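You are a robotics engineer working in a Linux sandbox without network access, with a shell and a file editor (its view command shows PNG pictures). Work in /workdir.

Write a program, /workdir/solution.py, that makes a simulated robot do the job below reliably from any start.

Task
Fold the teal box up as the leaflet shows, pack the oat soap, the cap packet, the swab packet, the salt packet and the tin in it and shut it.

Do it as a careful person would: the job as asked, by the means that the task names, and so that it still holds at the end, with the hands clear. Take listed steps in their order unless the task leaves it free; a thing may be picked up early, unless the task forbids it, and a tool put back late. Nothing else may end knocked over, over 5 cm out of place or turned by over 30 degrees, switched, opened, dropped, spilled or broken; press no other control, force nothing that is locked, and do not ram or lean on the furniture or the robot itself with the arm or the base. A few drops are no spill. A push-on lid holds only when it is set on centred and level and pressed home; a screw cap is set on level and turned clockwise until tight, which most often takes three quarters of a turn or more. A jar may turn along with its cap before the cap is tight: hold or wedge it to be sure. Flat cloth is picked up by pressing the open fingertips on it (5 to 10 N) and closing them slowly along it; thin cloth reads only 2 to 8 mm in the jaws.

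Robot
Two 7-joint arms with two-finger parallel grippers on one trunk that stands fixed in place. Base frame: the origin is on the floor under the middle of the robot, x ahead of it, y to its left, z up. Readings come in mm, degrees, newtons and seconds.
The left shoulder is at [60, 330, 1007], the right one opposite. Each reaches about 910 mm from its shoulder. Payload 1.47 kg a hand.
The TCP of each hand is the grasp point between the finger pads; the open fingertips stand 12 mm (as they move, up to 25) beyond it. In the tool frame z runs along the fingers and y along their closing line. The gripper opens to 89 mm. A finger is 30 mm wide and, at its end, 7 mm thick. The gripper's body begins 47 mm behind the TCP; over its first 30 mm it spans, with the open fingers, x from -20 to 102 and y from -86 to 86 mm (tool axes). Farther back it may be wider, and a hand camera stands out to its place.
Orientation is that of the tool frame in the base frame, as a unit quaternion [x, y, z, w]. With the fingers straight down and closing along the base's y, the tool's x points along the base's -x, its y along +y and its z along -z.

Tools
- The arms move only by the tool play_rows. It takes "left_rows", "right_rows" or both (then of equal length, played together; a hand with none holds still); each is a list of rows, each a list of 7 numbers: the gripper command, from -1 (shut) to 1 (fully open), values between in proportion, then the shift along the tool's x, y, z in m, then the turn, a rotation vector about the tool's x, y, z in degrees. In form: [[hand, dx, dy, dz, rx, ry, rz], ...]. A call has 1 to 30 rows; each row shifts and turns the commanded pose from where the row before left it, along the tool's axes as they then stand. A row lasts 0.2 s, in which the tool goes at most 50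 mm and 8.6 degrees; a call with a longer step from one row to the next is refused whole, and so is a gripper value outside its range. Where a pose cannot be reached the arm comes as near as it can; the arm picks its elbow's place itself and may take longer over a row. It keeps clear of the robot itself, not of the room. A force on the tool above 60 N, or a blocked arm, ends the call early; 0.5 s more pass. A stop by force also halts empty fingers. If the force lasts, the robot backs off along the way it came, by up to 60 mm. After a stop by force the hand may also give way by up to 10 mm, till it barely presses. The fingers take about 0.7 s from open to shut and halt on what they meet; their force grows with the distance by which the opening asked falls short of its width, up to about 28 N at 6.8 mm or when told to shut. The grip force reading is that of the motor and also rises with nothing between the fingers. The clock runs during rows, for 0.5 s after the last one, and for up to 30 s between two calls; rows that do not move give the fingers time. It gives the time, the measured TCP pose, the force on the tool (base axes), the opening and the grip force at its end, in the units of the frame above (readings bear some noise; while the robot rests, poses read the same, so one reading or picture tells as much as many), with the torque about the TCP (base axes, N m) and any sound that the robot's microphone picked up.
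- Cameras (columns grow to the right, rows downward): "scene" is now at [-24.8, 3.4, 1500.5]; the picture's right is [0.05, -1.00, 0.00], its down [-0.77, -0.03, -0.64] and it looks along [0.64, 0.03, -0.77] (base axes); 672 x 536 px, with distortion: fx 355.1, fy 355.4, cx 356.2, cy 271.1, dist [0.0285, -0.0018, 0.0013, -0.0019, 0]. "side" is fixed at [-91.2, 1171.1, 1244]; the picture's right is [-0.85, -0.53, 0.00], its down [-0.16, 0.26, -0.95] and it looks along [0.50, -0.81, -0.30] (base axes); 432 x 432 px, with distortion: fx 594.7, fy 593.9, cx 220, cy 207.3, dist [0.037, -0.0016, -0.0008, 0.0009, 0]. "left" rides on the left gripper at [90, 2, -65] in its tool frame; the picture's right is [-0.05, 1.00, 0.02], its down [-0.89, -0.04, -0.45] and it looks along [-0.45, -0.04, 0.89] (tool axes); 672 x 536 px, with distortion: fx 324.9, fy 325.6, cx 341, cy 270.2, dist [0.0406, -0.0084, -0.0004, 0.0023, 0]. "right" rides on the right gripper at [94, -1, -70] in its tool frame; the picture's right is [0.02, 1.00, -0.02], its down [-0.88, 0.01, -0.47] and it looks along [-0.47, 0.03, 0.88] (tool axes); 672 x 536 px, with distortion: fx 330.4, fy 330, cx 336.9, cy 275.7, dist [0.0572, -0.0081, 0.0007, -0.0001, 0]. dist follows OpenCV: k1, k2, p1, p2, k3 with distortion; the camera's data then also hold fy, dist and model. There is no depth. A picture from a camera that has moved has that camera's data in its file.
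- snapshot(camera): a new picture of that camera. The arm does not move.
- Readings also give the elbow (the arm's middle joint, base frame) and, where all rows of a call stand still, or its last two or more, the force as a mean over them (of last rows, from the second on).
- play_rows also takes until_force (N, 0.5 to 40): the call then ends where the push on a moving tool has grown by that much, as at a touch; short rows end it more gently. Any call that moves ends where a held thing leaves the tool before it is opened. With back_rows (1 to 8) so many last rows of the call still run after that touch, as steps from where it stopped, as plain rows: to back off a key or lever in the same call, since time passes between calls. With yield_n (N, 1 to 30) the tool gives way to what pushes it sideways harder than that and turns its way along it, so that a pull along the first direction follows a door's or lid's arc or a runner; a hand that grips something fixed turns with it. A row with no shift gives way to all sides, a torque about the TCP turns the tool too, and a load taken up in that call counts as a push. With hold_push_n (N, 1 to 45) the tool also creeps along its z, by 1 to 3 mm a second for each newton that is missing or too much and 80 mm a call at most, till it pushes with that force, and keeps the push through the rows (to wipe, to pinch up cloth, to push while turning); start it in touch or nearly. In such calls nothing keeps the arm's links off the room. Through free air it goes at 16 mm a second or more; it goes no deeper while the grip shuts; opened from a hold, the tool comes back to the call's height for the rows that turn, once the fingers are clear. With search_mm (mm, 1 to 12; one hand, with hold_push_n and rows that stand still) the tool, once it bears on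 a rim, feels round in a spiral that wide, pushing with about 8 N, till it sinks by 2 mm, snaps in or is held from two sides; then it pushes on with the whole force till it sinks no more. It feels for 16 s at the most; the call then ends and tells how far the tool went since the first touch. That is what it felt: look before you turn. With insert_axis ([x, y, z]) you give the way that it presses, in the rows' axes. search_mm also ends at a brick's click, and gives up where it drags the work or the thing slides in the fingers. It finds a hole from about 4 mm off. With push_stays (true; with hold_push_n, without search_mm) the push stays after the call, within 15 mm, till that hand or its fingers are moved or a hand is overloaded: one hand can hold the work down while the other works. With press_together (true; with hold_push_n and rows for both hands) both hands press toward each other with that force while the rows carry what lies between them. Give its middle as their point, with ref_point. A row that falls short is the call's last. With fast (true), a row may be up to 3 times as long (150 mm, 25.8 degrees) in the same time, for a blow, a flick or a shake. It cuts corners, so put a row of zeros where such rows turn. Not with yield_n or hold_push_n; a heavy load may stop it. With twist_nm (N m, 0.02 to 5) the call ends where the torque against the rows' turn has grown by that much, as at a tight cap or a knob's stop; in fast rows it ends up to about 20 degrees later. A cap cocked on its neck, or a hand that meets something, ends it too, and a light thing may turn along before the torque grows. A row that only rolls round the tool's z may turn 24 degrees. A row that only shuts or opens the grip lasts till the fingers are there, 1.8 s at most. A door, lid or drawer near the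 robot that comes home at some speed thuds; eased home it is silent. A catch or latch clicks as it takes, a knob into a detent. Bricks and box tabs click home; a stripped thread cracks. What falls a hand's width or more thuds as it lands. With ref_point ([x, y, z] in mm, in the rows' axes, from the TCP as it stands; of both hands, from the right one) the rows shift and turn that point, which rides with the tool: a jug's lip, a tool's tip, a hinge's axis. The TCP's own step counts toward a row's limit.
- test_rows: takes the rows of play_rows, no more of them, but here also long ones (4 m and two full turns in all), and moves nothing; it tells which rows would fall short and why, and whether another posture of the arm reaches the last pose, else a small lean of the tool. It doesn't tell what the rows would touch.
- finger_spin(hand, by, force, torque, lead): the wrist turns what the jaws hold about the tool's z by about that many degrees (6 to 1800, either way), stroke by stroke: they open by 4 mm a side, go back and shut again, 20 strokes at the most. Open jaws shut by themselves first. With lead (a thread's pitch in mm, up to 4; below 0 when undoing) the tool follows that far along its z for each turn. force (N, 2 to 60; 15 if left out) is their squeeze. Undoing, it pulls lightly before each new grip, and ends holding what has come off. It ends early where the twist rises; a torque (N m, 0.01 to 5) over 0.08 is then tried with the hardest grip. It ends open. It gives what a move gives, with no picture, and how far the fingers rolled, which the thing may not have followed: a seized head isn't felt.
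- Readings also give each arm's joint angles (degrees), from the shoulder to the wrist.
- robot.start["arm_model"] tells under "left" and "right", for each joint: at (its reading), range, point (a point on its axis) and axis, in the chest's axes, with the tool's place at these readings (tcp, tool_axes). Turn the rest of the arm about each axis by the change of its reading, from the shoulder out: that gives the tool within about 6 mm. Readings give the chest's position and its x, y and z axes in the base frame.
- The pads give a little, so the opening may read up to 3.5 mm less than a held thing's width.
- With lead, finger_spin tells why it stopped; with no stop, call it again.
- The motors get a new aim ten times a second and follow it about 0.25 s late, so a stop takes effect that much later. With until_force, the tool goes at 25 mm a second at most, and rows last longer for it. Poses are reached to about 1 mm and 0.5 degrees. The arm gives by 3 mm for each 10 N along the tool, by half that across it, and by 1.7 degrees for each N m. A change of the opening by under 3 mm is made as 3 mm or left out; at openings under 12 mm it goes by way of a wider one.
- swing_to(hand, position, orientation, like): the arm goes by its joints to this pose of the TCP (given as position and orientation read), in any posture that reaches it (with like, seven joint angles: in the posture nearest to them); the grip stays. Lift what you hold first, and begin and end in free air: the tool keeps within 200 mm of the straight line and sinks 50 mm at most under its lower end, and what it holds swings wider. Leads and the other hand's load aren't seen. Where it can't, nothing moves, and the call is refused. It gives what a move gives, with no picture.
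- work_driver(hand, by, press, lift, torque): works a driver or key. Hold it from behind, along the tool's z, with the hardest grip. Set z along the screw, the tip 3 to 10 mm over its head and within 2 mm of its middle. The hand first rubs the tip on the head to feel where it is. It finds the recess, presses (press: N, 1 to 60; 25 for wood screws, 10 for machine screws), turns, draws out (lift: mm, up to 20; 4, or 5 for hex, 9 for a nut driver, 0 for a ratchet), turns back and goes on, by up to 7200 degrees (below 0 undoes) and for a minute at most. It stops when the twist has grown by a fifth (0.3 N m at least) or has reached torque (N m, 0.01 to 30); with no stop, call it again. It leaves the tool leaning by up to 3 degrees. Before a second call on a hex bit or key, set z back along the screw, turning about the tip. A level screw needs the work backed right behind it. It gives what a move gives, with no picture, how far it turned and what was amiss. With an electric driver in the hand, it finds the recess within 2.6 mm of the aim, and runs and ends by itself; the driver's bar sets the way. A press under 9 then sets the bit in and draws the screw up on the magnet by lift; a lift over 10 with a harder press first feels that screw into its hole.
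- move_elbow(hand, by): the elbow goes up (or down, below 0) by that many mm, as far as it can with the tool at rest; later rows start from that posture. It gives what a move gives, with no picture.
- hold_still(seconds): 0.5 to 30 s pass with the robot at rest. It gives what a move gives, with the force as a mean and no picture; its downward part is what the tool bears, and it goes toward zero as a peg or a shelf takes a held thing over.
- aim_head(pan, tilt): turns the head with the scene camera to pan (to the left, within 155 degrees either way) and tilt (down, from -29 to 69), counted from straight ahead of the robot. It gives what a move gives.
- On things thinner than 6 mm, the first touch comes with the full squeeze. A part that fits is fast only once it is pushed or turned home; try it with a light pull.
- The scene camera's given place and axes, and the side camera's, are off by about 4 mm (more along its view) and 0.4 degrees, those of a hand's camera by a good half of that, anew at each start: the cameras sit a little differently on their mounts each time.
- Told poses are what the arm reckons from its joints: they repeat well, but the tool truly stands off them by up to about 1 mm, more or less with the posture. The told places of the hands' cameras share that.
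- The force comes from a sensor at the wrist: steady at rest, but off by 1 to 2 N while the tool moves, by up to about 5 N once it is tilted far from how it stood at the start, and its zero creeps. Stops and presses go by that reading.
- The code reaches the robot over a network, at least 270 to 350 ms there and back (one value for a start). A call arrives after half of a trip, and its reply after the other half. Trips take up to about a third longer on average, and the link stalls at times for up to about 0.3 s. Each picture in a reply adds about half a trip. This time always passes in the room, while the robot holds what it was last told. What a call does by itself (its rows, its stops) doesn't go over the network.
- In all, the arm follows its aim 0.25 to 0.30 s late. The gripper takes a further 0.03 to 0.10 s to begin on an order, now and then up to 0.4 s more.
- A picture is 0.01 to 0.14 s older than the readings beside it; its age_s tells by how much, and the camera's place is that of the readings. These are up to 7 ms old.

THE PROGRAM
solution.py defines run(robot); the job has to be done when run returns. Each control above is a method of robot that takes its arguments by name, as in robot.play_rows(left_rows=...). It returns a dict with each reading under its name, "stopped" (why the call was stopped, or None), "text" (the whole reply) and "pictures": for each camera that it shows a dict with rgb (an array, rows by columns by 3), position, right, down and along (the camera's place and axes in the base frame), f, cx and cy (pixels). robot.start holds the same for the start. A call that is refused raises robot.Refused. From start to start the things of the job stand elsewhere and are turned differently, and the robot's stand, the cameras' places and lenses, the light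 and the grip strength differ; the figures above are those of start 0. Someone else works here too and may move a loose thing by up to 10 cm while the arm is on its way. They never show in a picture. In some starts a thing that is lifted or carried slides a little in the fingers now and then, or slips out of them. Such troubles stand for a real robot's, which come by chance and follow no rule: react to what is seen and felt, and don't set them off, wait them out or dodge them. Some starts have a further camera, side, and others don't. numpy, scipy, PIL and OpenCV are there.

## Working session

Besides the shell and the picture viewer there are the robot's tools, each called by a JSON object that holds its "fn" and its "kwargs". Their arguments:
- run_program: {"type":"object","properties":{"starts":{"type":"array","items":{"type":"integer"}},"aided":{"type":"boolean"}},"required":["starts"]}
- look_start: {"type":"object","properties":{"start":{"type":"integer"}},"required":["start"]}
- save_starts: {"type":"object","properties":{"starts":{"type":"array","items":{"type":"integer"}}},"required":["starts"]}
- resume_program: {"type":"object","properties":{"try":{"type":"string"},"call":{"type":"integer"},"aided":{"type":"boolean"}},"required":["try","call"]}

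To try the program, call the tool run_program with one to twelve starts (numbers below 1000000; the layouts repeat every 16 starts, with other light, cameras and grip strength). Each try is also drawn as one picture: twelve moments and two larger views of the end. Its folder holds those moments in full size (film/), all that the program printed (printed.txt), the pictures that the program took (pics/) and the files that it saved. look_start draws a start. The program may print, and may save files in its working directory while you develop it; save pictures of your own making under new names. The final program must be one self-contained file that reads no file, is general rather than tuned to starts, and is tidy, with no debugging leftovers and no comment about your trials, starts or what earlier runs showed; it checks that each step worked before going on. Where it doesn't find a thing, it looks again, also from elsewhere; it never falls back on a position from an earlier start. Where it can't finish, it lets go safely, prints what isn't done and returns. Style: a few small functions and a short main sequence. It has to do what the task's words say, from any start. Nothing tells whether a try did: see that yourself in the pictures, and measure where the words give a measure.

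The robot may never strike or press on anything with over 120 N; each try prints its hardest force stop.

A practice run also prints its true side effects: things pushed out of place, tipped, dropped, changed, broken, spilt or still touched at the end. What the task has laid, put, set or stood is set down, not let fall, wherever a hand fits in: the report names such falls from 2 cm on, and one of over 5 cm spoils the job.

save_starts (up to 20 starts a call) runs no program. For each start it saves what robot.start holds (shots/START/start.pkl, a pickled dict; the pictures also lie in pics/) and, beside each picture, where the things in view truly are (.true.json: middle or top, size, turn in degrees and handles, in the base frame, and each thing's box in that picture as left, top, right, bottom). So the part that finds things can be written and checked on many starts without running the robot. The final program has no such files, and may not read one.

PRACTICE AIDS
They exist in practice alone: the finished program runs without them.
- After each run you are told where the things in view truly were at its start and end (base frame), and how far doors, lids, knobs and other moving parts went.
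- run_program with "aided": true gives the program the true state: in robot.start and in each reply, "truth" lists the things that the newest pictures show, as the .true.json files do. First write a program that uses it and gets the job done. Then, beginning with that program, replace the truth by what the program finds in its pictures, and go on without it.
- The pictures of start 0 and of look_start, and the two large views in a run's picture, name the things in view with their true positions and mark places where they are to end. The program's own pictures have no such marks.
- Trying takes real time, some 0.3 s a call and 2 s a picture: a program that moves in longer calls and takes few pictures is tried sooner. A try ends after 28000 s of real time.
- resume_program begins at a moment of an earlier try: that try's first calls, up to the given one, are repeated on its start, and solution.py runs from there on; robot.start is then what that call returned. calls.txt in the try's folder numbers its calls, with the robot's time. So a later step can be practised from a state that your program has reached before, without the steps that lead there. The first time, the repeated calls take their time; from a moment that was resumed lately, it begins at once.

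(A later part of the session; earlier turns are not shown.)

View /workdir/tmp/a.png

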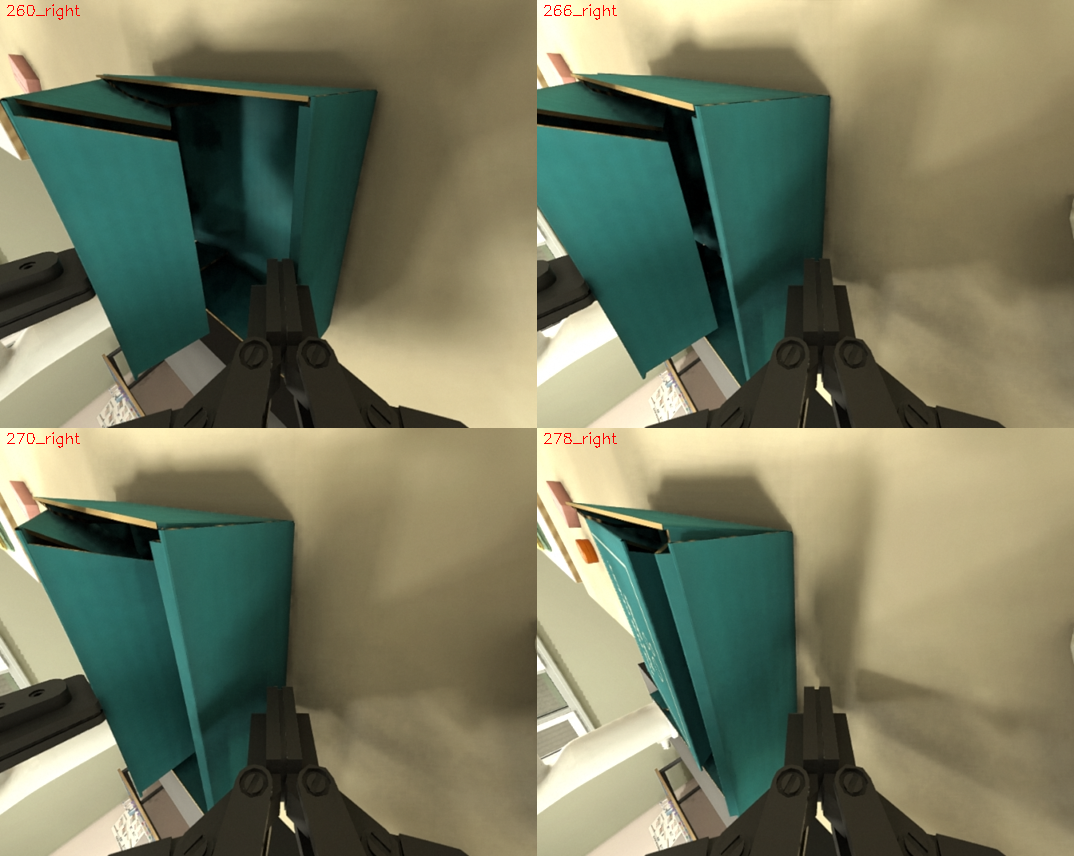

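```bash
cd /workdir && ls && ls dev && ls tries 2>/dev/null | tail -5; cat dev/lib1.py
```

```text
dev
pics
runs
shots
solution.py
start0
tmp
crease_pinned.py
e1.py
e2.py
e3.py
e4.py
e5.py
e6.py
e7.py
e8.py
e9.py
last.sh
latch042.py
lib0.py
lib1.py
mont.py
roll_iwfirst.py
vis.py
x1.py
x2.py
import pickle
import numpy as np
import cv2
from scipy.spatial.transform import Rotation as Rot

np.set_printoptions(suppress=True, precision=1, linewidth=200)
DOWN = Rot.from_quat([0, 1, 0, 0])
def rz(a): return Rot.from_euler('z', a, degrees=True)
def ry(a): return Rot.from_euler('y', a, degrees=True)
def rx(a): return Rot.from_euler('x', a, degrees=True)
def vec(*a): return np.array(a, float)
def sind(a): return np.sin(np.radians(a))
def cosd(a): return np.cos(np.radians(a))
def tip_z(gap): return float(np.interp(gap, [0, 11, 22, 44, 67, 89], [24.3, 25.1, 24.9, 23.3, 19.2, 12]))
LOG = open('log.txt', 'w')
def log(*a): print(*a, file=LOG, flush=True)

class Hand:
    def __init__(s, bot, name):
        s.bot, s.name = bot, name
        s.sync(); s.gap = s.read('finger_gap')
    def read(s, key): return s.bot.last[f'{s.name}_{key}']
    def measured(s): return np.array(s.read('position'), float), Rot.from_quat(s.read('orientation'))
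    def force(s): return np.array(s.read('force'), float)
    def sync(s): s.p, s.R = s.measured()
    def split(s, R):
        z = R.apply([0, 0, 1.])
        ax = np.cross([0, 0, -1.], z); n = np.linalg.norm(ax)
        lean = ax / n * np.degrees(np.arctan2(n, -z[2])) if n > 1e-9 else np.zeros(3)
        x = (Rot.from_rotvec(lean, degrees=True).inv() * R).apply([-1., 0, 0])
        return lean, np.degrees(np.arctan2(x[1], x[0]))
    def yaw_now(s):
        sg = 1 if s.name == 'left' else -1
        p, R = s.measured()
        d = p - R.apply([0, 0, 247]) - s.read('elbow')
        return sg * s.read('joint angles')[6] + 180 + np.degrees(np.arctan2(d[1], d[0]))
    def path(s, poses, step=45, turn=8):
        near = lambda a, b: b + (a - b + 180) % 360 - 180
        out, p0 = [], s.p
        l0, y0 = s.split(s.R); y0 = near(y0, s.yaw_now())
        for p1, R1 in poses:
            p1 = np.asarray(p1, float)
            l1, y1 = (l0, y0) if R1 is None else s.split(R1)
            y1 = near(y1, y0)
            if abs(y1 - y0) > 40:
                d = p1 - R1.apply([0, 0, 247]) - [60, 330 if s.name == 'left' else -330, 0]
                y1 = near(y1, 180 + np.degrees(np.arctan2(d[1], d[0])))
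            n = int(max(1, np.ceil(np.linalg.norm(p1 - p0) / step), np.ceil(np.hypot(np.linalg.norm(l1 - l0), y1 - y0) / turn)))
            while True:
                seg = [(p0 + (p1 - p0) * f, Rot.from_rotvec(l0 + (l1 - l0) * f, degrees=True) * rz(y0 + (y1 - y0) * f) * DOWN) for f in np.arange(n + 1) / n]
                if max((a[1].inv() * b[1]).magnitude() for a, b in zip(seg, seg[1:])) < np.radians(8.5): break
                n += 1
            out += seg[1:]
            p0, l0, y0 = p1, l1, y1
        return out
    def home(s, p, yaw=180):
        sg = 1 if s.name == 'left' else -1
        az = np.degrees(np.arctan2(p[1] - sg * 330, p[0] - 60))
        s.swing(p, rz(yaw) * DOWN, [float(x) for x in (-sg * az, 0, 0, 115, 0, 65, sg * (yaw - az - 180))])
    def go(s, p, R=None, gap=None, step=45, turn=8, wait=0, **kw):
        return s.through([(p, R)], gap, step, turn, wait, **kw)
    def through(s, poses, gap=None, step=45, turn=8, wait=0, **kw):
        if gap is not None: s.gap = gap
        path = s.path(poses, step, turn)
        return s.bot.play({s: path + path[-1:] * wait}, **kw)
    def by(s, d, **kw): return s.go(s.p + d, **kw)
    def swing(s, p, R, like):
        s.bot.last = s.bot.r.swing_to(hand=s.name, position=[float(x) for x in p], orientation=[float(x) for x in R.as_quat()], like=like)
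        s.bot.last = s.bot.r.hold_still(seconds=.5)
        s.sync()
    def st(s, tag=''):
        log(tag, 't', s.bot.last['t'], s.name, 'cmd', s.p, 'is', s.read('position'), 'F', s.read('force'), 'gap', s.read('finger_gap'), 'q', [round(q) for q in s.read('joint angles')])

class Bot:
    def __init__(s, robot):
        s.r = robot; s.last = robot.start
        if 'left_position' not in s.last: s.last = robot.hold_still(seconds=.5)
        s.L, s.R = Hand(s, 'left'), Hand(s, 'right')
        s.k = 0
    def play(s, paths, **kw):
        n = max(len(p) for p in paths.values())
        for i in range(0, n, 30):
            args = {}
            for h, path in paths.items():
                rows = []
                for k in range(i, min(n, i + 30)):
                    p, R, h.gap = (*path[min(k, len(path) - 1)], h.gap)[:3]
                    rows.append([float(x) for x in (np.clip(h.gap / 44.4 - 1, -1, 1), *(h.R.inv().apply(p - h.p) / 1000), *(h.R.inv() * R).as_rotvec(degrees=True))])
                    h.p, h.R = p, R
                args[h.name + '_rows'] = rows
            s.last = s.r.play_rows(**args, **kw)
            extra = [l for l in s.last['text'].split('\n') if not l.startswith(('t:', 'left_', 'right_', 'chest', 'head pan')) and 'joints allow' not in l]
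            if extra: log('   !!', ' '.join(extra)[:300])
            short = 'out of reach' in s.last['text']
            if s.last['stopped'] or short:
                for h in paths: h.sync()
                raise RuntimeError('stopped')
        return True
    def snap(s, cam, name=None):
        r = s.r.snapshot(camera=cam)
        if name: pickle.dump((s.last, r), open(name + '.pkl', 'wb'))
        return r['pictures'][cam]
    def truth(s):
        return {t['name'].replace('teal box ', ''): t for t in s.last.get('truth', [])}
    def tl(s, tag=''):
        T = s.truth()
        ab = lambda n: ''.join(w[0].upper() for w in n.split())
        b = T.get('teal box', {})
        log(tag, 't', s.last['t'], 'box', b.get('centre'), b.get('yaw'), b.get('tilt'), ' '.join(f"{ab(n)}={t['now']:g}" for n, t in sorted(T.items()) if 'now' in t))
```

```bash
cd /workdir && cat dev/e9.py && cat dev/x2.py && cat dev/latch042.py && cat dev/last.sh dev/mont.py dev/vis.py
```

```text
Z = vec(0, 0, 1)
class Box:
    def __init__(s, b): s.b = b; s.update()
    def update(s):
        T = s.b.truth(); t = T['teal box']
        piv = {'back wall': (0, 86), 'front wall': (0, -88.3), 'left side': (-83.4, -1), 'right side': (83.4, -1)}
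        yaw = t['yaw']
        s.c = vec(*t['centre']) + [0, 1.2, 0]; s.c[2] = TABLE + .8; s.yaw = yaw; s.B = rz(yaw)
    def P(s, *p): return s.c + s.B.apply(np.ravel(p))
    def pose(s, p, R, at=(0, 0, 24.3)):
        return s.P(p) - (s.B * R).apply(at), s.B * R
def tool(yaw, lean=0, to=(1, 0)):
    ax = np.cross(Z, [to[0], to[1], 0]); ax = ax / np.linalg.norm(ax)
    return Rot.from_rotvec(ax * lean, degrees=True) * rz(yaw) * DOWN
def over(h, pose, z=110, gap=None, **kw):
    p, R = pose; top = TABLE + z + 25
    way = [(vec(*h.p[:2], top), h.R)] if h.p[2] < top - 1 else []
    if gap is not None: h.gap = gap
    if (h.R.inv() * R).magnitude() > 1.75:
        aside = vec((h.p[0] + p[0]) / 2, (h.p[1] + p[1]) / 2 + (130 if h.name == 'left' else -130), top)
        way += [(aside, h.R), (aside, R)]
    mid = vec(*p[:2], max(TABLE + 95, p[2]))
    n = int(np.ceil((mid[2] - p[2]) / 12))
    return h.through(way + [(vec(*p[:2], max(top, p[2])), R), (mid, R)] + [(mid + (p - mid) * i / n, R) for i in range(1, n + 1)], **kw)
def give(h, F):
    u = h.p - [60, 330 if h.name == 'left' else -330, 0]; u[2] = 0; R = np.linalg.norm(u); u /= R
    A = np.array([u, np.cross(Z, u), Z])
    return A.T @ np.array([[.55, 0, .00048 * R], [0, .00165 * R, 0], [.00048 * R, 0, .00113 * R]]) @ A @ F
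def pin(h, X, x, y, R, gap=0, force=25):
    over(h, X.pose((x, y, 1), R, (15, 0, tip_z(gap))), gap=gap)
    for i in range(2): h.by(-give(h, force * Z - h.force()), step=4, wait=1)
    h.st('pin')
def lift(h, z=110): h.go(vec(*h.p[:2], TABLE + z + 25))
def unpin(h): h.by(give(h, h.force() * 1.3), step=6); lift(h); h.sync()
def arc(pose, a0, a1, da=7): return [pose(a) for a in np.linspace(a0, a1, 2 + int(abs(a1 - a0) / da))]
def sweep(h, pose, a0, a1, da=7, **kw): return h.through(arc(pose, a0, a1, da), **kw)
CORNER = (-15, 0, 24.3)
def where(h, X, at=CORNER):
    p, R = h.measured(); return X.B.inv().apply(p + R.apply(at) - X.c)
def engage(h, X, edge, out, push=11):
    out = vec(*out, 0); edge = vec(*edge, 0)
    Rt = tool(180 + np.degrees(np.arctan2(out[1], out[0])), 3, -out[:2])
    p, Rr = X.pose(edge + 6 * out - 2 * Z, Rt, CORNER)
    over(h, (p, Rr), gap=0)
    for i in range(5):
        if h.force()[2] > 2.5: break
        h.by(-give(h, 4 * Z) - .5 * Z, step=3)
    want = X.B.apply(push * out + 5 * Z)
    for i in range(7):
        h.by(-give(h, want - h.force()), step=3)
        k = where(h, X); F = X.B.inv().apply(h.force()); log('  engage', k - edge, F)
        if F @ out - F[2] > push - 7.5 and F[2] > 2.5: break
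    return Rt, k
def prise(b, X, h, hinge0, out2, length, amax, wait=3):
    out = vec(*out2, 0); d = lambda a: out * cosd(a) + Z * sind(a)
    Rt, k = engage(h, X, vec(*hinge0) + length * vec(*out2), out2)
    p0 = h.p + give(h, h.force())
    def rub(a): return p0 + X.B.apply(length * (d(a) - out)) - give(h, X.B.apply(np.interp(a, [20, 70], [12, 7]) * d(a) - d(a + 90))), h.R
    h.through([rub(0), rub(3)] + arc(rub, 7, amax, 7), wait=wait); h.st('70'); b.tl()
    hinge = vec(*hinge0, 0)
    h.through([X.pose(hinge + (length + 12) * d(a), Rt, CORNER) for a in np.linspace(amax, 6, 4)], step=12); b.tl('let go')
    return Rt
def flap(b, X, h, hinge0, hinge1, out2, length, amax):
    out = vec(*out2, 0); d = lambda a: out * cosd(a) + Z * sind(a)
    Rt = prise(b, X, h, hinge0, out2, length, 70)
    hinge = vec(*hinge1, 0)
    def pose(a):
        if a <= 90: return X.pose(hinge + length * d(a) - 14 * Z, Rt, CORNER)
        return X.pose(hinge + (length - 14) * d(a) + 1.5 * Z, Rt, CORNER)
    h.through([X.pose(hinge + (length + 12) * d(8), Rt, CORNER)])
    sweep(h, pose, 22, amax, 8, wait=22, step=12); h.st('max'); b.tl()
    sweep(h, pose, amax, 68, 12); lift(h); b.tl('rest'); X.update()
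def drag(b, X, c, yaw, yl=200, yr=-40):
    L, R = b.L, b.R
    over(L, X.pose((0, yl, 10), tool(270)), gap=0); over(R, X.pose((0, yr, 10), tool(90)), gap=0)
    poses = lambda z: {L: X.pose((0, yl, z), tool(270)), R: X.pose((0, yr, z), tool(90))}
    b.play({h: h.path([q], 3) for h, q in poses(-3).items()}); L.st(); R.st()
    c0, y0 = X.c.copy(), X.yaw; c1 = vec(*c, X.c[2]); n = int(max(np.linalg.norm(c1 - c0) / 10, abs(yaw - y0) / 3)) + 1
    way = {L: [], R: []}
    for f in np.arange(1, n + 1) / n:
        X.c = c0 + (c1 - c0) * f; X.B = rz(y0 + (yaw - y0) * f)
        for h, q in poses(-3).items(): way[h].append(q)
    b.play(way); L.st(); R.st(); b.tl('dragged')
    b.play({h: h.path([q], 30) for h, q in poses(110).items()}); X.update(); b.tl()
def start(b, X):
    b.L.home([450, 250, 980], 270); b.R.home([400, -250, 980], 90)
    drag(b, X, (485, -10), 0)
def sides(b, X):
    L, R = b.L, b.R
    over(R, X.pose((150, -60, 110), tool(180)))
    pin(L, X, 0, 45, tool(270, 25, (0, 1))); b.tl(); X.update()
    for s in (1, -1): flap(b, X, R, (83.4 * s, 35), (83.4 * s, -10), (s, 0), 53.1, 158)
def ear(b, X, h, sx, sy, amax=158):
    hinge = vec(sx * 84, -85.8 if sy < 0 else 83.6, 9)
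    Rt = tool(90 if sy < 0 else 270)
    def pose(a):
        d = vec(-sx * sind(a), sy * cosd(a), 0); n = vec(sx * cosd(a), sy * sind(a), 0)
        corner = vec(8 * np.clip(n[0] * 4, -1, 1), 15 * sy, 0)
        return X.pose(hinge + 43 * d + corner, Rt)
    p, Rr = pose(0); over(h, (p + X.B.apply([sx * 35, 0, 0]), Rr), gap=0)
    sweep(h, pose, 0, amax, 12, step=12, wait=12); b.tl()
    sweep(h, pose, amax, 55, 15); lift(h); b.tl('ear')
def ears(b, X):
    L, R = b.L, b.R
    for sx in (-1, 1): ear(b, X, R, sx, -1)
    unpin(L); over(L, X.pose((0, 150, 110), tool(270)))
    pin(R, X, 0, -45, tool(90, 20, (0, -1)))
    for sx in (-1, 1): ear(b, X, L, sx, 1)
    for sx in (1, -1):
        over(L, X.pose((sx * 130, 40, 30), tool(270, 15, (0, 1))))
        L.through([X.pose((sx * 92, 40, 30), tool(270, 15, (0, 1)))], step=10); b.tl(); L.st()
        L.through([X.pose((sx * 120, 40, 30), tool(270, 15, (0, 1)))], step=10); lift(L); b.tl('raised')
    unpin(R); X.update()
d = lambda a: vec(0, -cosd(a), sind(a))
def ftop(fw, fold): return vec(0, -88.3, 0) + 54 * d(fw) + 5 * d(fw + min(90, fold * .6))
def front0(b, X):
    L, R = b.L, b.R
    over(R, X.pose((0, -220, 110), tool(90)))
    pin(L, X, 0, 55, tool(270, 25, (0, 1))); X.update()
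def front1(b, X):
    L, R = b.L, b.R
    prise(b, X, R, (0, -146), (0, -1), 51.5, 42, 10)
    def pose(a, r, lean=0, dz=0): return X.pose(vec(0, -88.3, dz) + r * d(a), tool(90, lean, (0, -1)), CORNER)
    way = [(7, 112, 0, -10), (7, 104, 0, -10), (25, 102, 0, -10), (45, 104, 0, -10), (70, 106, 0, -10), (96, 107, 25, -10)]
    for a, c in zip(way, way[1:]):
        R.through([pose(*f) for f in np.linspace(a, c, 6)[1:]]); R.st(str(c)); b.tl()
    b.snap('right')
    R.through([pose(96, 115, 25)], step=6); b.tl('caught'); R.st()
def front2(b, X):
    L, R = b.L, b.R
    def pose(fw, fold, lean):
        Rl = tool(90, lean, (0, -1)); a = fw + fold
        if a <= 180: return X.pose(ftop(fw, fold) + 50 * d(a), Rl, (0, 0, 24.3))
        return X.pose(ftop(fw, fold) + np.interp(a, [180, 270], [35, 44]) * d(a) + d(a - 90), Rl, (15, 0, 24.3))
    way = [(84, 10, 25), (84, 30, 10), (86, 50, 0), (87, 70, 0), (88, 92, 0), (89, 120, 0), (90, 150, 0), (90, 175, 0)]
    for a, c in zip(way, way[1:]):
        R.through([pose(*f) for f in np.linspace(a, c, 6)[1:]]); R.st(str(c)); b.tl()
    b.snap('right')
TABLE = 746.2
def run(robot):
    b = Bot(robot); X = Box(b)
    for f in STAGES:
        f(b, X); log('=== done', f.__name__, b.last['t'])
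def back(b, X):
    L, R = b.L, b.R
    over(R, X.pose((0, -84, 56), tool(180, 40, (0, -1)), (0, 6.5, 24.3)))
    for i in range(2): R.by(-give(R, 25 * Z - R.force()), step=4, wait=1)
    def pose(a, r, lean): return X.pose((0, 86 + r * cosd(a), r * sind(a)), tool(270, lean, (0, 1)), CORNER)
    R.st(); prise(b, X, L, (0, 140.1), (0, 1), 167.7, 62); R.st()
    L.through([pose(4.5, 238, 25)], step=8)
    way = [(4.5, 238, 25), (5, 205, 28), (22, 180, 40), (40, 150, 55), (65, 152, 55), (95, 154, 30), (120, 155, 15), (132, 154, 10)]
    for a, c in zip(way, way[1:]):
        L.through([pose(*f) for f in np.linspace(a, c, 8)[1:]]); L.st(str(c)); b.tl()
    b.snap('right')
    unpin(R); over(R, X.pose((0, -92, 20), tool(180, 45, (0, -1)), (0, -6.5, 24.3)))
    def pose(a): return X.pose((0, 86 + 118 * cosd(a), 55 + 118 * sind(a)), tool(270), CORNER)
    for a in (155, 162, 168, 174, 180):
        L.through([pose(a)], step=5); L.st(str(a)); b.tl()
        if a in (162, 180): b.snap('right')
    for F in (5, 10, 20):
        L.by(-give(L, F * Z - L.force()), step=3, wait=3); L.st(); b.tl()
    unpin(L); b.tl(); lift(L, 200); b.tl(); b.snap('right'); b.tl()
STAGES = (back,)
def crease(b, X):
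    L, R = b.L, b.R
    R.by(-give(R, 20 * Z - R.force()), step=3); R.st(); b.tl()
    for i in range(7):
        R.by(X.B.apply([0, 3, -.5]), step=3); R.st(); b.tl()
    R.by(-give(R, 8 * Z), step=3); R.st(); b.tl()
    unpin(R); b.tl(); lift(R, 130)
def fork(b, X):
    L, R = b.L, b.R
    def pose(fw, r, lean, g):
        return (*X.pose(vec(0, -88.3, 0) + (54 - r) * d(fw) + 1 * d(fw - 90), tool(180, lean, (0, -1)), (0, max(g, 6) / 2, tip_z(g))), g)
    way = [(30, 0, 40, 80), (55, 12, 45, 80), (88, 12, 45, 80), (89, 14, 45, 55), (90, 34, 45, 52), (90, 38, 35, 40), (90, 38, 17, 28), (90, 42, 6, 16), (90, 44, 0, 8), (90, 44, 0, 0), (90, 48, 0, 0)]
    over(R, pose(*way[0])[:2], z=130, gap=80)
    for a, c in zip(way, way[1:]):
        b.play({R: [pose(*f) for f in np.linspace(a, c, 6)[1:]]}); R.st(str(c)); b.tl()
    b.snap('right')
    b.play({R: [pose(*f) for f in np.linspace(way[-1], (90, 42, 0, 30), 6)[1:]]}); R.st(); b.tl()
    lift(R); b.tl(); b.snap('right')
STAGES = (crease, fork,)
#!/bin/bash
cd /workdir/runs; for d in $(ls -d * | sort -n | tail -${1:-1}); do echo "== $d"; grep -v "changed by as much" $d/log.txt | cut -c1-330; done; date
import sys, glob, os, cv2, numpy as np
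# mont.py [run|-] cols scale  names...
runs = sorted(glob.glob('/workdir/runs/*'))
d = runs[-1] if sys.argv[1] == '-' else [r for r in runs if os.path.basename(r).startswith(sys.argv[1])][0]
cols, sc = int(sys.argv[2]), float(sys.argv[3])
fs = [f for f in sorted(glob.glob(d + '/pics/*.png')) if not os.path.basename(f).startswith('000')]
if len(sys.argv) > 4: fs = eval('[fs[i] for i in np.r_[%s]]' % sys.argv[4])
ims = []
for f in fs:
    im = cv2.imread(f)
    if 'scene' in f: im = im[130:450, 140:540]
    if 'side' in f: im = im[90:330, 110:410]
    im = cv2.resize(im, (int(672 * sc), int(536 * sc)), interpolation=cv2.INTER_CUBIC)
    cv2.putText(im, os.path.basename(f)[:-4], (5, 15), 0, .5, (0, 0, 255), 1); ims.append(im)
ims += [ims[0] * 0] * (-len(ims) % cols)
cv2.imwrite('/workdir/tmp/a.png', np.vstack([np.hstack(ims[i:i + cols]) for i in range(0, len(ims), cols)]))
print(len(fs))
import cv2, numpy as np, pickle, json
from scipy.spatial.transform import Rotation as Rot
def project(p, P):
    P = np.asarray(P, float); d = P - np.array(p['position'])
    z = d @ np.array(p['along']); x = d @ np.array(p['right']) / z; y = d @ np.array(p['down']) / z
    k1, k2, p1, p2, k3 = p['dist']; r2 = np.minimum(x * x + y * y, 3)
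    k = 1 + k1 * r2 + k2 * r2 ** 2
    u = x * k + 2 * p1 * x * y + p2 * (r2 + 2 * x * x); v = y * k + p1 * (r2 + 2 * y * y) + 2 * p2 * x * y
    out = np.stack([u * p['f'] + p['cx'], v * p['fy'] + p['cy']], -1)
    out[z <= 0] = -1000
    return out
def rect(p, o, ex, ey, xr, yr, s):
    X, Y = np.meshgrid(np.arange(xr[0], xr[1], 1 / s), np.arange(yr[0], yr[1], 1 / s))
    uv = project(p, np.array(o) + X[..., None] * np.array(ex) + Y[..., None] * np.array(ey)).astype(np.float32)
    return cv2.remap(np.ascontiguousarray(p['rgb'][:, :, ::-1]), uv[..., 0], uv[..., 1], cv2.INTER_CUBIC)
def grid(im, xr, yr, s, d=10, lab=20):
    ov = im.copy()
    for x in range(int(np.ceil(xr[0] / d)) * d, xr[1], d):
        cv2.line(ov, (int((x - xr[0]) * s), 0), (int((x - xr[0]) * s), im.shape[0]), (0, 0, 255) if x % 50 == 0 else (255, 255, 0), 1)
    for y in range(int(np.ceil(yr[0] / d)) * d, yr[1], d):
        cv2.line(ov, (0, int((y - yr[0]) * s)), (im.shape[1], int((y - yr[0]) * s)), (0, 0, 255) if y % 50 == 0 else (255, 255, 0), 1)
    im = cv2.addWeighted(im, .78, ov, .22, 0)
    for x in range(int(np.ceil(xr[0] / lab)) * lab, xr[1], lab): cv2.putText(im, str(x), (int((x - xr[0]) * s), 10), 0, .35, (0, 0, 255))
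    for y in range(int(np.ceil(yr[0] / lab)) * lab, yr[1], lab): cv2.putText(im, str(y), (0, int((y - yr[0]) * s)), 0, .35, (0, 0, 255))
    return im
```

```bash
cd /workdir && ls runs | tail -8; ls runs/047*; ls runs/047*/pics runs/047*/film; cat runs/049*/log.txt | sed 's/ gap .*//' | cut -c1-250
```

```text
042_start12
043_start12
044_start12
045_start12
046_start12
047_start12
048_start12
049_start12
calls.txt
film
film.png
log.txt
pics
printed.txt
solution.py
runs/047_start12/film:
00_419s.png
01_441s.png
02_441s.png
03_466s.png
04_466s.png
05_491s.png
06_491s.png
07_519s.png
08_519s.png
09_523s.png
10_523s.png
11_524s.png

runs/047_start12/pics:
262_scene.json
262_scene.png
263_left.json
263_left.png
 t 487.4 right cmd [ 482.2 -213.5  809.9] is [486.8, -212.9, 821.1] F [1.0, 1.7, 22.8]
  engage [-0.6  0.  -1.4] [-0.3  3.2  5.3]
  engage [-0.6 -0.1 -1.4] [ 0.  10.4  6.2]
70 t 497.4 left cmd [486.8 111.6 915.8] is [486.7, 112.6, 918.0] F [-1.3, 3.0, 4.5]
 t 497.4 box [487.0, -122.0, 747.0] 0.0 0 BW=-0 IW=84.8 LBE=88.4 LLW=97.5 LS=89.7 L=61.7 LF=97 RLW=96.2 WT=94.8
let go t 501.7 box [487.0, -122.0, 747.0] 0.0 0 BW=-0 IW=83.8 LBE=88.4 LLW=97.5 LS=89.8 L=17.2 LF=96.4 RLW=96.1 WT=95.9
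 t 501.7 right cmd [ 482.2 -213.5  809.9] is [486.7, -215.1, 820.9] F [0.2, -1.1, 22.6]
(5, 205, 28) t 506.6 left cmd [488.  197.1 779.3] is [487.1, 198.8, 779.8] F [0.1, 0.3, -0.2]
 t 506.6 box [487.0, -122.0, 747.0] 0.0 0 BW=-0 IW=83.7 LBE=88.4 LLW=97.5 LS=89.8 L=17.2 LF=96.4 RLW=96.1 WT=96
(22, 180, 40) t 509.1 left cmd [488.  162.2 823.4] is [486.4, 163.3, 823.9] F [0.3, 0.3, -0.6]
 t 509.1 box [487.0, -122.0, 747.0] 0.0 0 BW=0.8 IW=83.7 LBE=88.4 LLW=97.5 LS=89.8 L=33.5 LF=96.4 RLW=96.1 WT=96.1
(40, 150, 55) t 512.1 left cmd [488.  111.6 845.1] is [487.5, 111.8, 845.8] F [0.3, 0.7, -0.4]
 t 512.1 box [487.0, -122.0, 747.0] 0.0 0 BW=7.2 IW=83.8 LBE=88.4 LLW=97.5 LS=89.8 L=47.8 LF=96.4 RLW=96.1 WT=96
(65, 152, 55) t 514.4 left cmd [488.   60.9 886.4] is [486.9, 61.5, 887.5] F [0.4, 0.7, -0.9]
 t 514.4 box [487.0, -122.0, 748.0] 0.0 1 BW=15.7 IW=84.5 LBE=88.4 LLW=97.4 LS=89.8 L=66.2 LF=96.4 RLW=96.1 WT=96
(95, 154, 30) t 516.7 left cmd [488.  -20.1 914. ] is [487.2, -19.3, 914.5] F [0.1, 1.0, 0.0]
 t 516.7 box [487.0, -122.0, 747.0] 0.0 0 BW=27.5 IW=83.9 LBE=132.1 LLW=100.9 LS=89.8 L=86.6 LF=96.4 RLW=100.5 WT=95.9
(120, 155, 15) t 519.0 left cmd [488.  -88.5 900.8] is [486.8, -88.2, 901.7] F [0.6, 0.3, -0.1]
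 t 519.0 box [487.0, -123.0, 747.0] 0.0 0 BW=38.6 IW=83.5 LBE=158.7 LLW=108.2 LS=89.8 L=100.4 LF=96.3 RLW=107.1 WT=95.8
(132, 154, 10) t 521.3 left cmd [ 488.  -115.9  882.8] is [486.4, -115.3, 884.0] F [0.3, 0.2, 0.5]
 t 521.3 box [487.0, -123.0, 747.0] 0.0 0 BW=35.9 IW=83.5 LBE=165.9 LLW=107.9 LS=89.8 L=113.8 LF=96.3 RLW=106.7 WT=95.8
155 t 528.6 left cmd [ 488.  -123.7  876.2] is [487.4, -123.3, 877.0] F [0.0, -0.2, 0.2]
 t 528.6 box [487.0, -122.0, 747.0] 0.0 0 FW=89.5 IW=83.6 LLW=106.7 LS=89.8 L=122.3 LF=96.3 RFE=89.6 RLW=105.5 RS=89.8 WT=95.6
162 t 530.1 left cmd [ 488.  -129.   862.8] is [487.5, -129.2, 864.7] F [-0.1, -0.5, 2.0]
 t 530.1 box [487.0, -118.0, 747.0] 0.0 0 FW=89.5 IW=83.6 LLW=107.2 LS=89.7 L=123.4 LF=96.3 RFE=89.6 RLW=107.1 RS=89.7 WT=95.6
168 t 532.0 left cmd [ 488.  -132.2  850.8] is [487.5, -133.7, 856.7] F [-2.2, -0.7, 8.3]
 t 532.0 box [487.0, -117.0, 747.0] 0.0 0 FW=89.5 IW=83.6 LLW=114.1 LS=89.5 L=124.4 LF=96.3 RBE=172 RLW=114 RS=89.5 WT=95.6
174 t 533.5 left cmd [ 488.  -134.2  838.6] is [487.5, -136.8, 851.3] F [-5.1, 1.0, 17.3]
 t 533.5 box [487.0, -117.0, 747.0] 0.0 0 FW=89.5 IW=92.5 LLW=117.2 LS=88.7 L=124.9 LF=96.2 RBE=172 RLW=117.2 RS=88.7 WT=86.7
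180 t 535.0 left cmd [ 488.  -134.8  826.3] is [488.0, -138.8, 847.9] F [-8.8, 3.9, 29.2]
 t 535.0 box [488.0, -118.0, 747.0] 0.0 0 FW=89.6 IW=101.9 LLW=120 LS=88.2 L=124.9 LF=96.2 RBE=172 RLW=119.9 RS=88.2 WT=77.2
 t 538.1 left cmd [ 486.7 -139.3  840.9] is [486.1, -139.2, 841.4] F [-0.1, -0.2, 0.3]
 t 538.1 box [486.0, -104.0, 747.0] 0.0 0 FW=87 IW=61.7 LLW=117.8 LS=84.7 L=124.7 LF=114 RFE=89.2 RLW=117.7 RS=84.7 WT=45
 t 540.2 left cmd [ 484.6 -137.3  834. ] is [484.1, -137.0, 834.3] F [-0.3, 0.1, 0.2]
 t 540.2 box [484.0, -98.0, 747.0] 0.0 0 FW=87.2 IW=67.8 LLW=116.6 LS=85.2 L=124.6 LF=116.4 RFE=89.3 RLW=116.5 RS=85.2 WT=45.4
 t 542.9 left cmd [ 480.4 -132.9  819.8] is [481.8, -136.8, 828.9] F [2.5, -3.0, 8.5]
 t 542.9 box [482.0, -96.0, 747.0] 1.0 0 FW=88.1 IW=78.1 LLW=116.7 LS=84.5 L=125.1 LF=117.3 RFE=89.3 RLW=116.4 RS=84.5 WT=39.3
 t 545.5 box [482.0, -96.0, 747.0] 1.0 0 FW=88.2 IW=80.5 LLW=117 LS=84.4 L=124.9 LF=117.3 RFE=89.3 RLW=116.7 RS=84.4 WT=37
 t 546.9 box [482.0, -96.0, 747.0] 1.0 0 FW=88.2 IW=80.5 LLW=117 LS=84.4 L=124.9 LF=117.3 RFE=89.3 RLW=116.7 RS=84.4 WT=37
 t 546.9 box [482.0, -96.0, 747.0] 1.0 0 FW=88.2 IW=80.5 LLW=117 LS=84.4 L=124.9 LF=117.3 RFE=89.3 RLW=116.7 RS=84.4 WT=37
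=== done back 546.9
```

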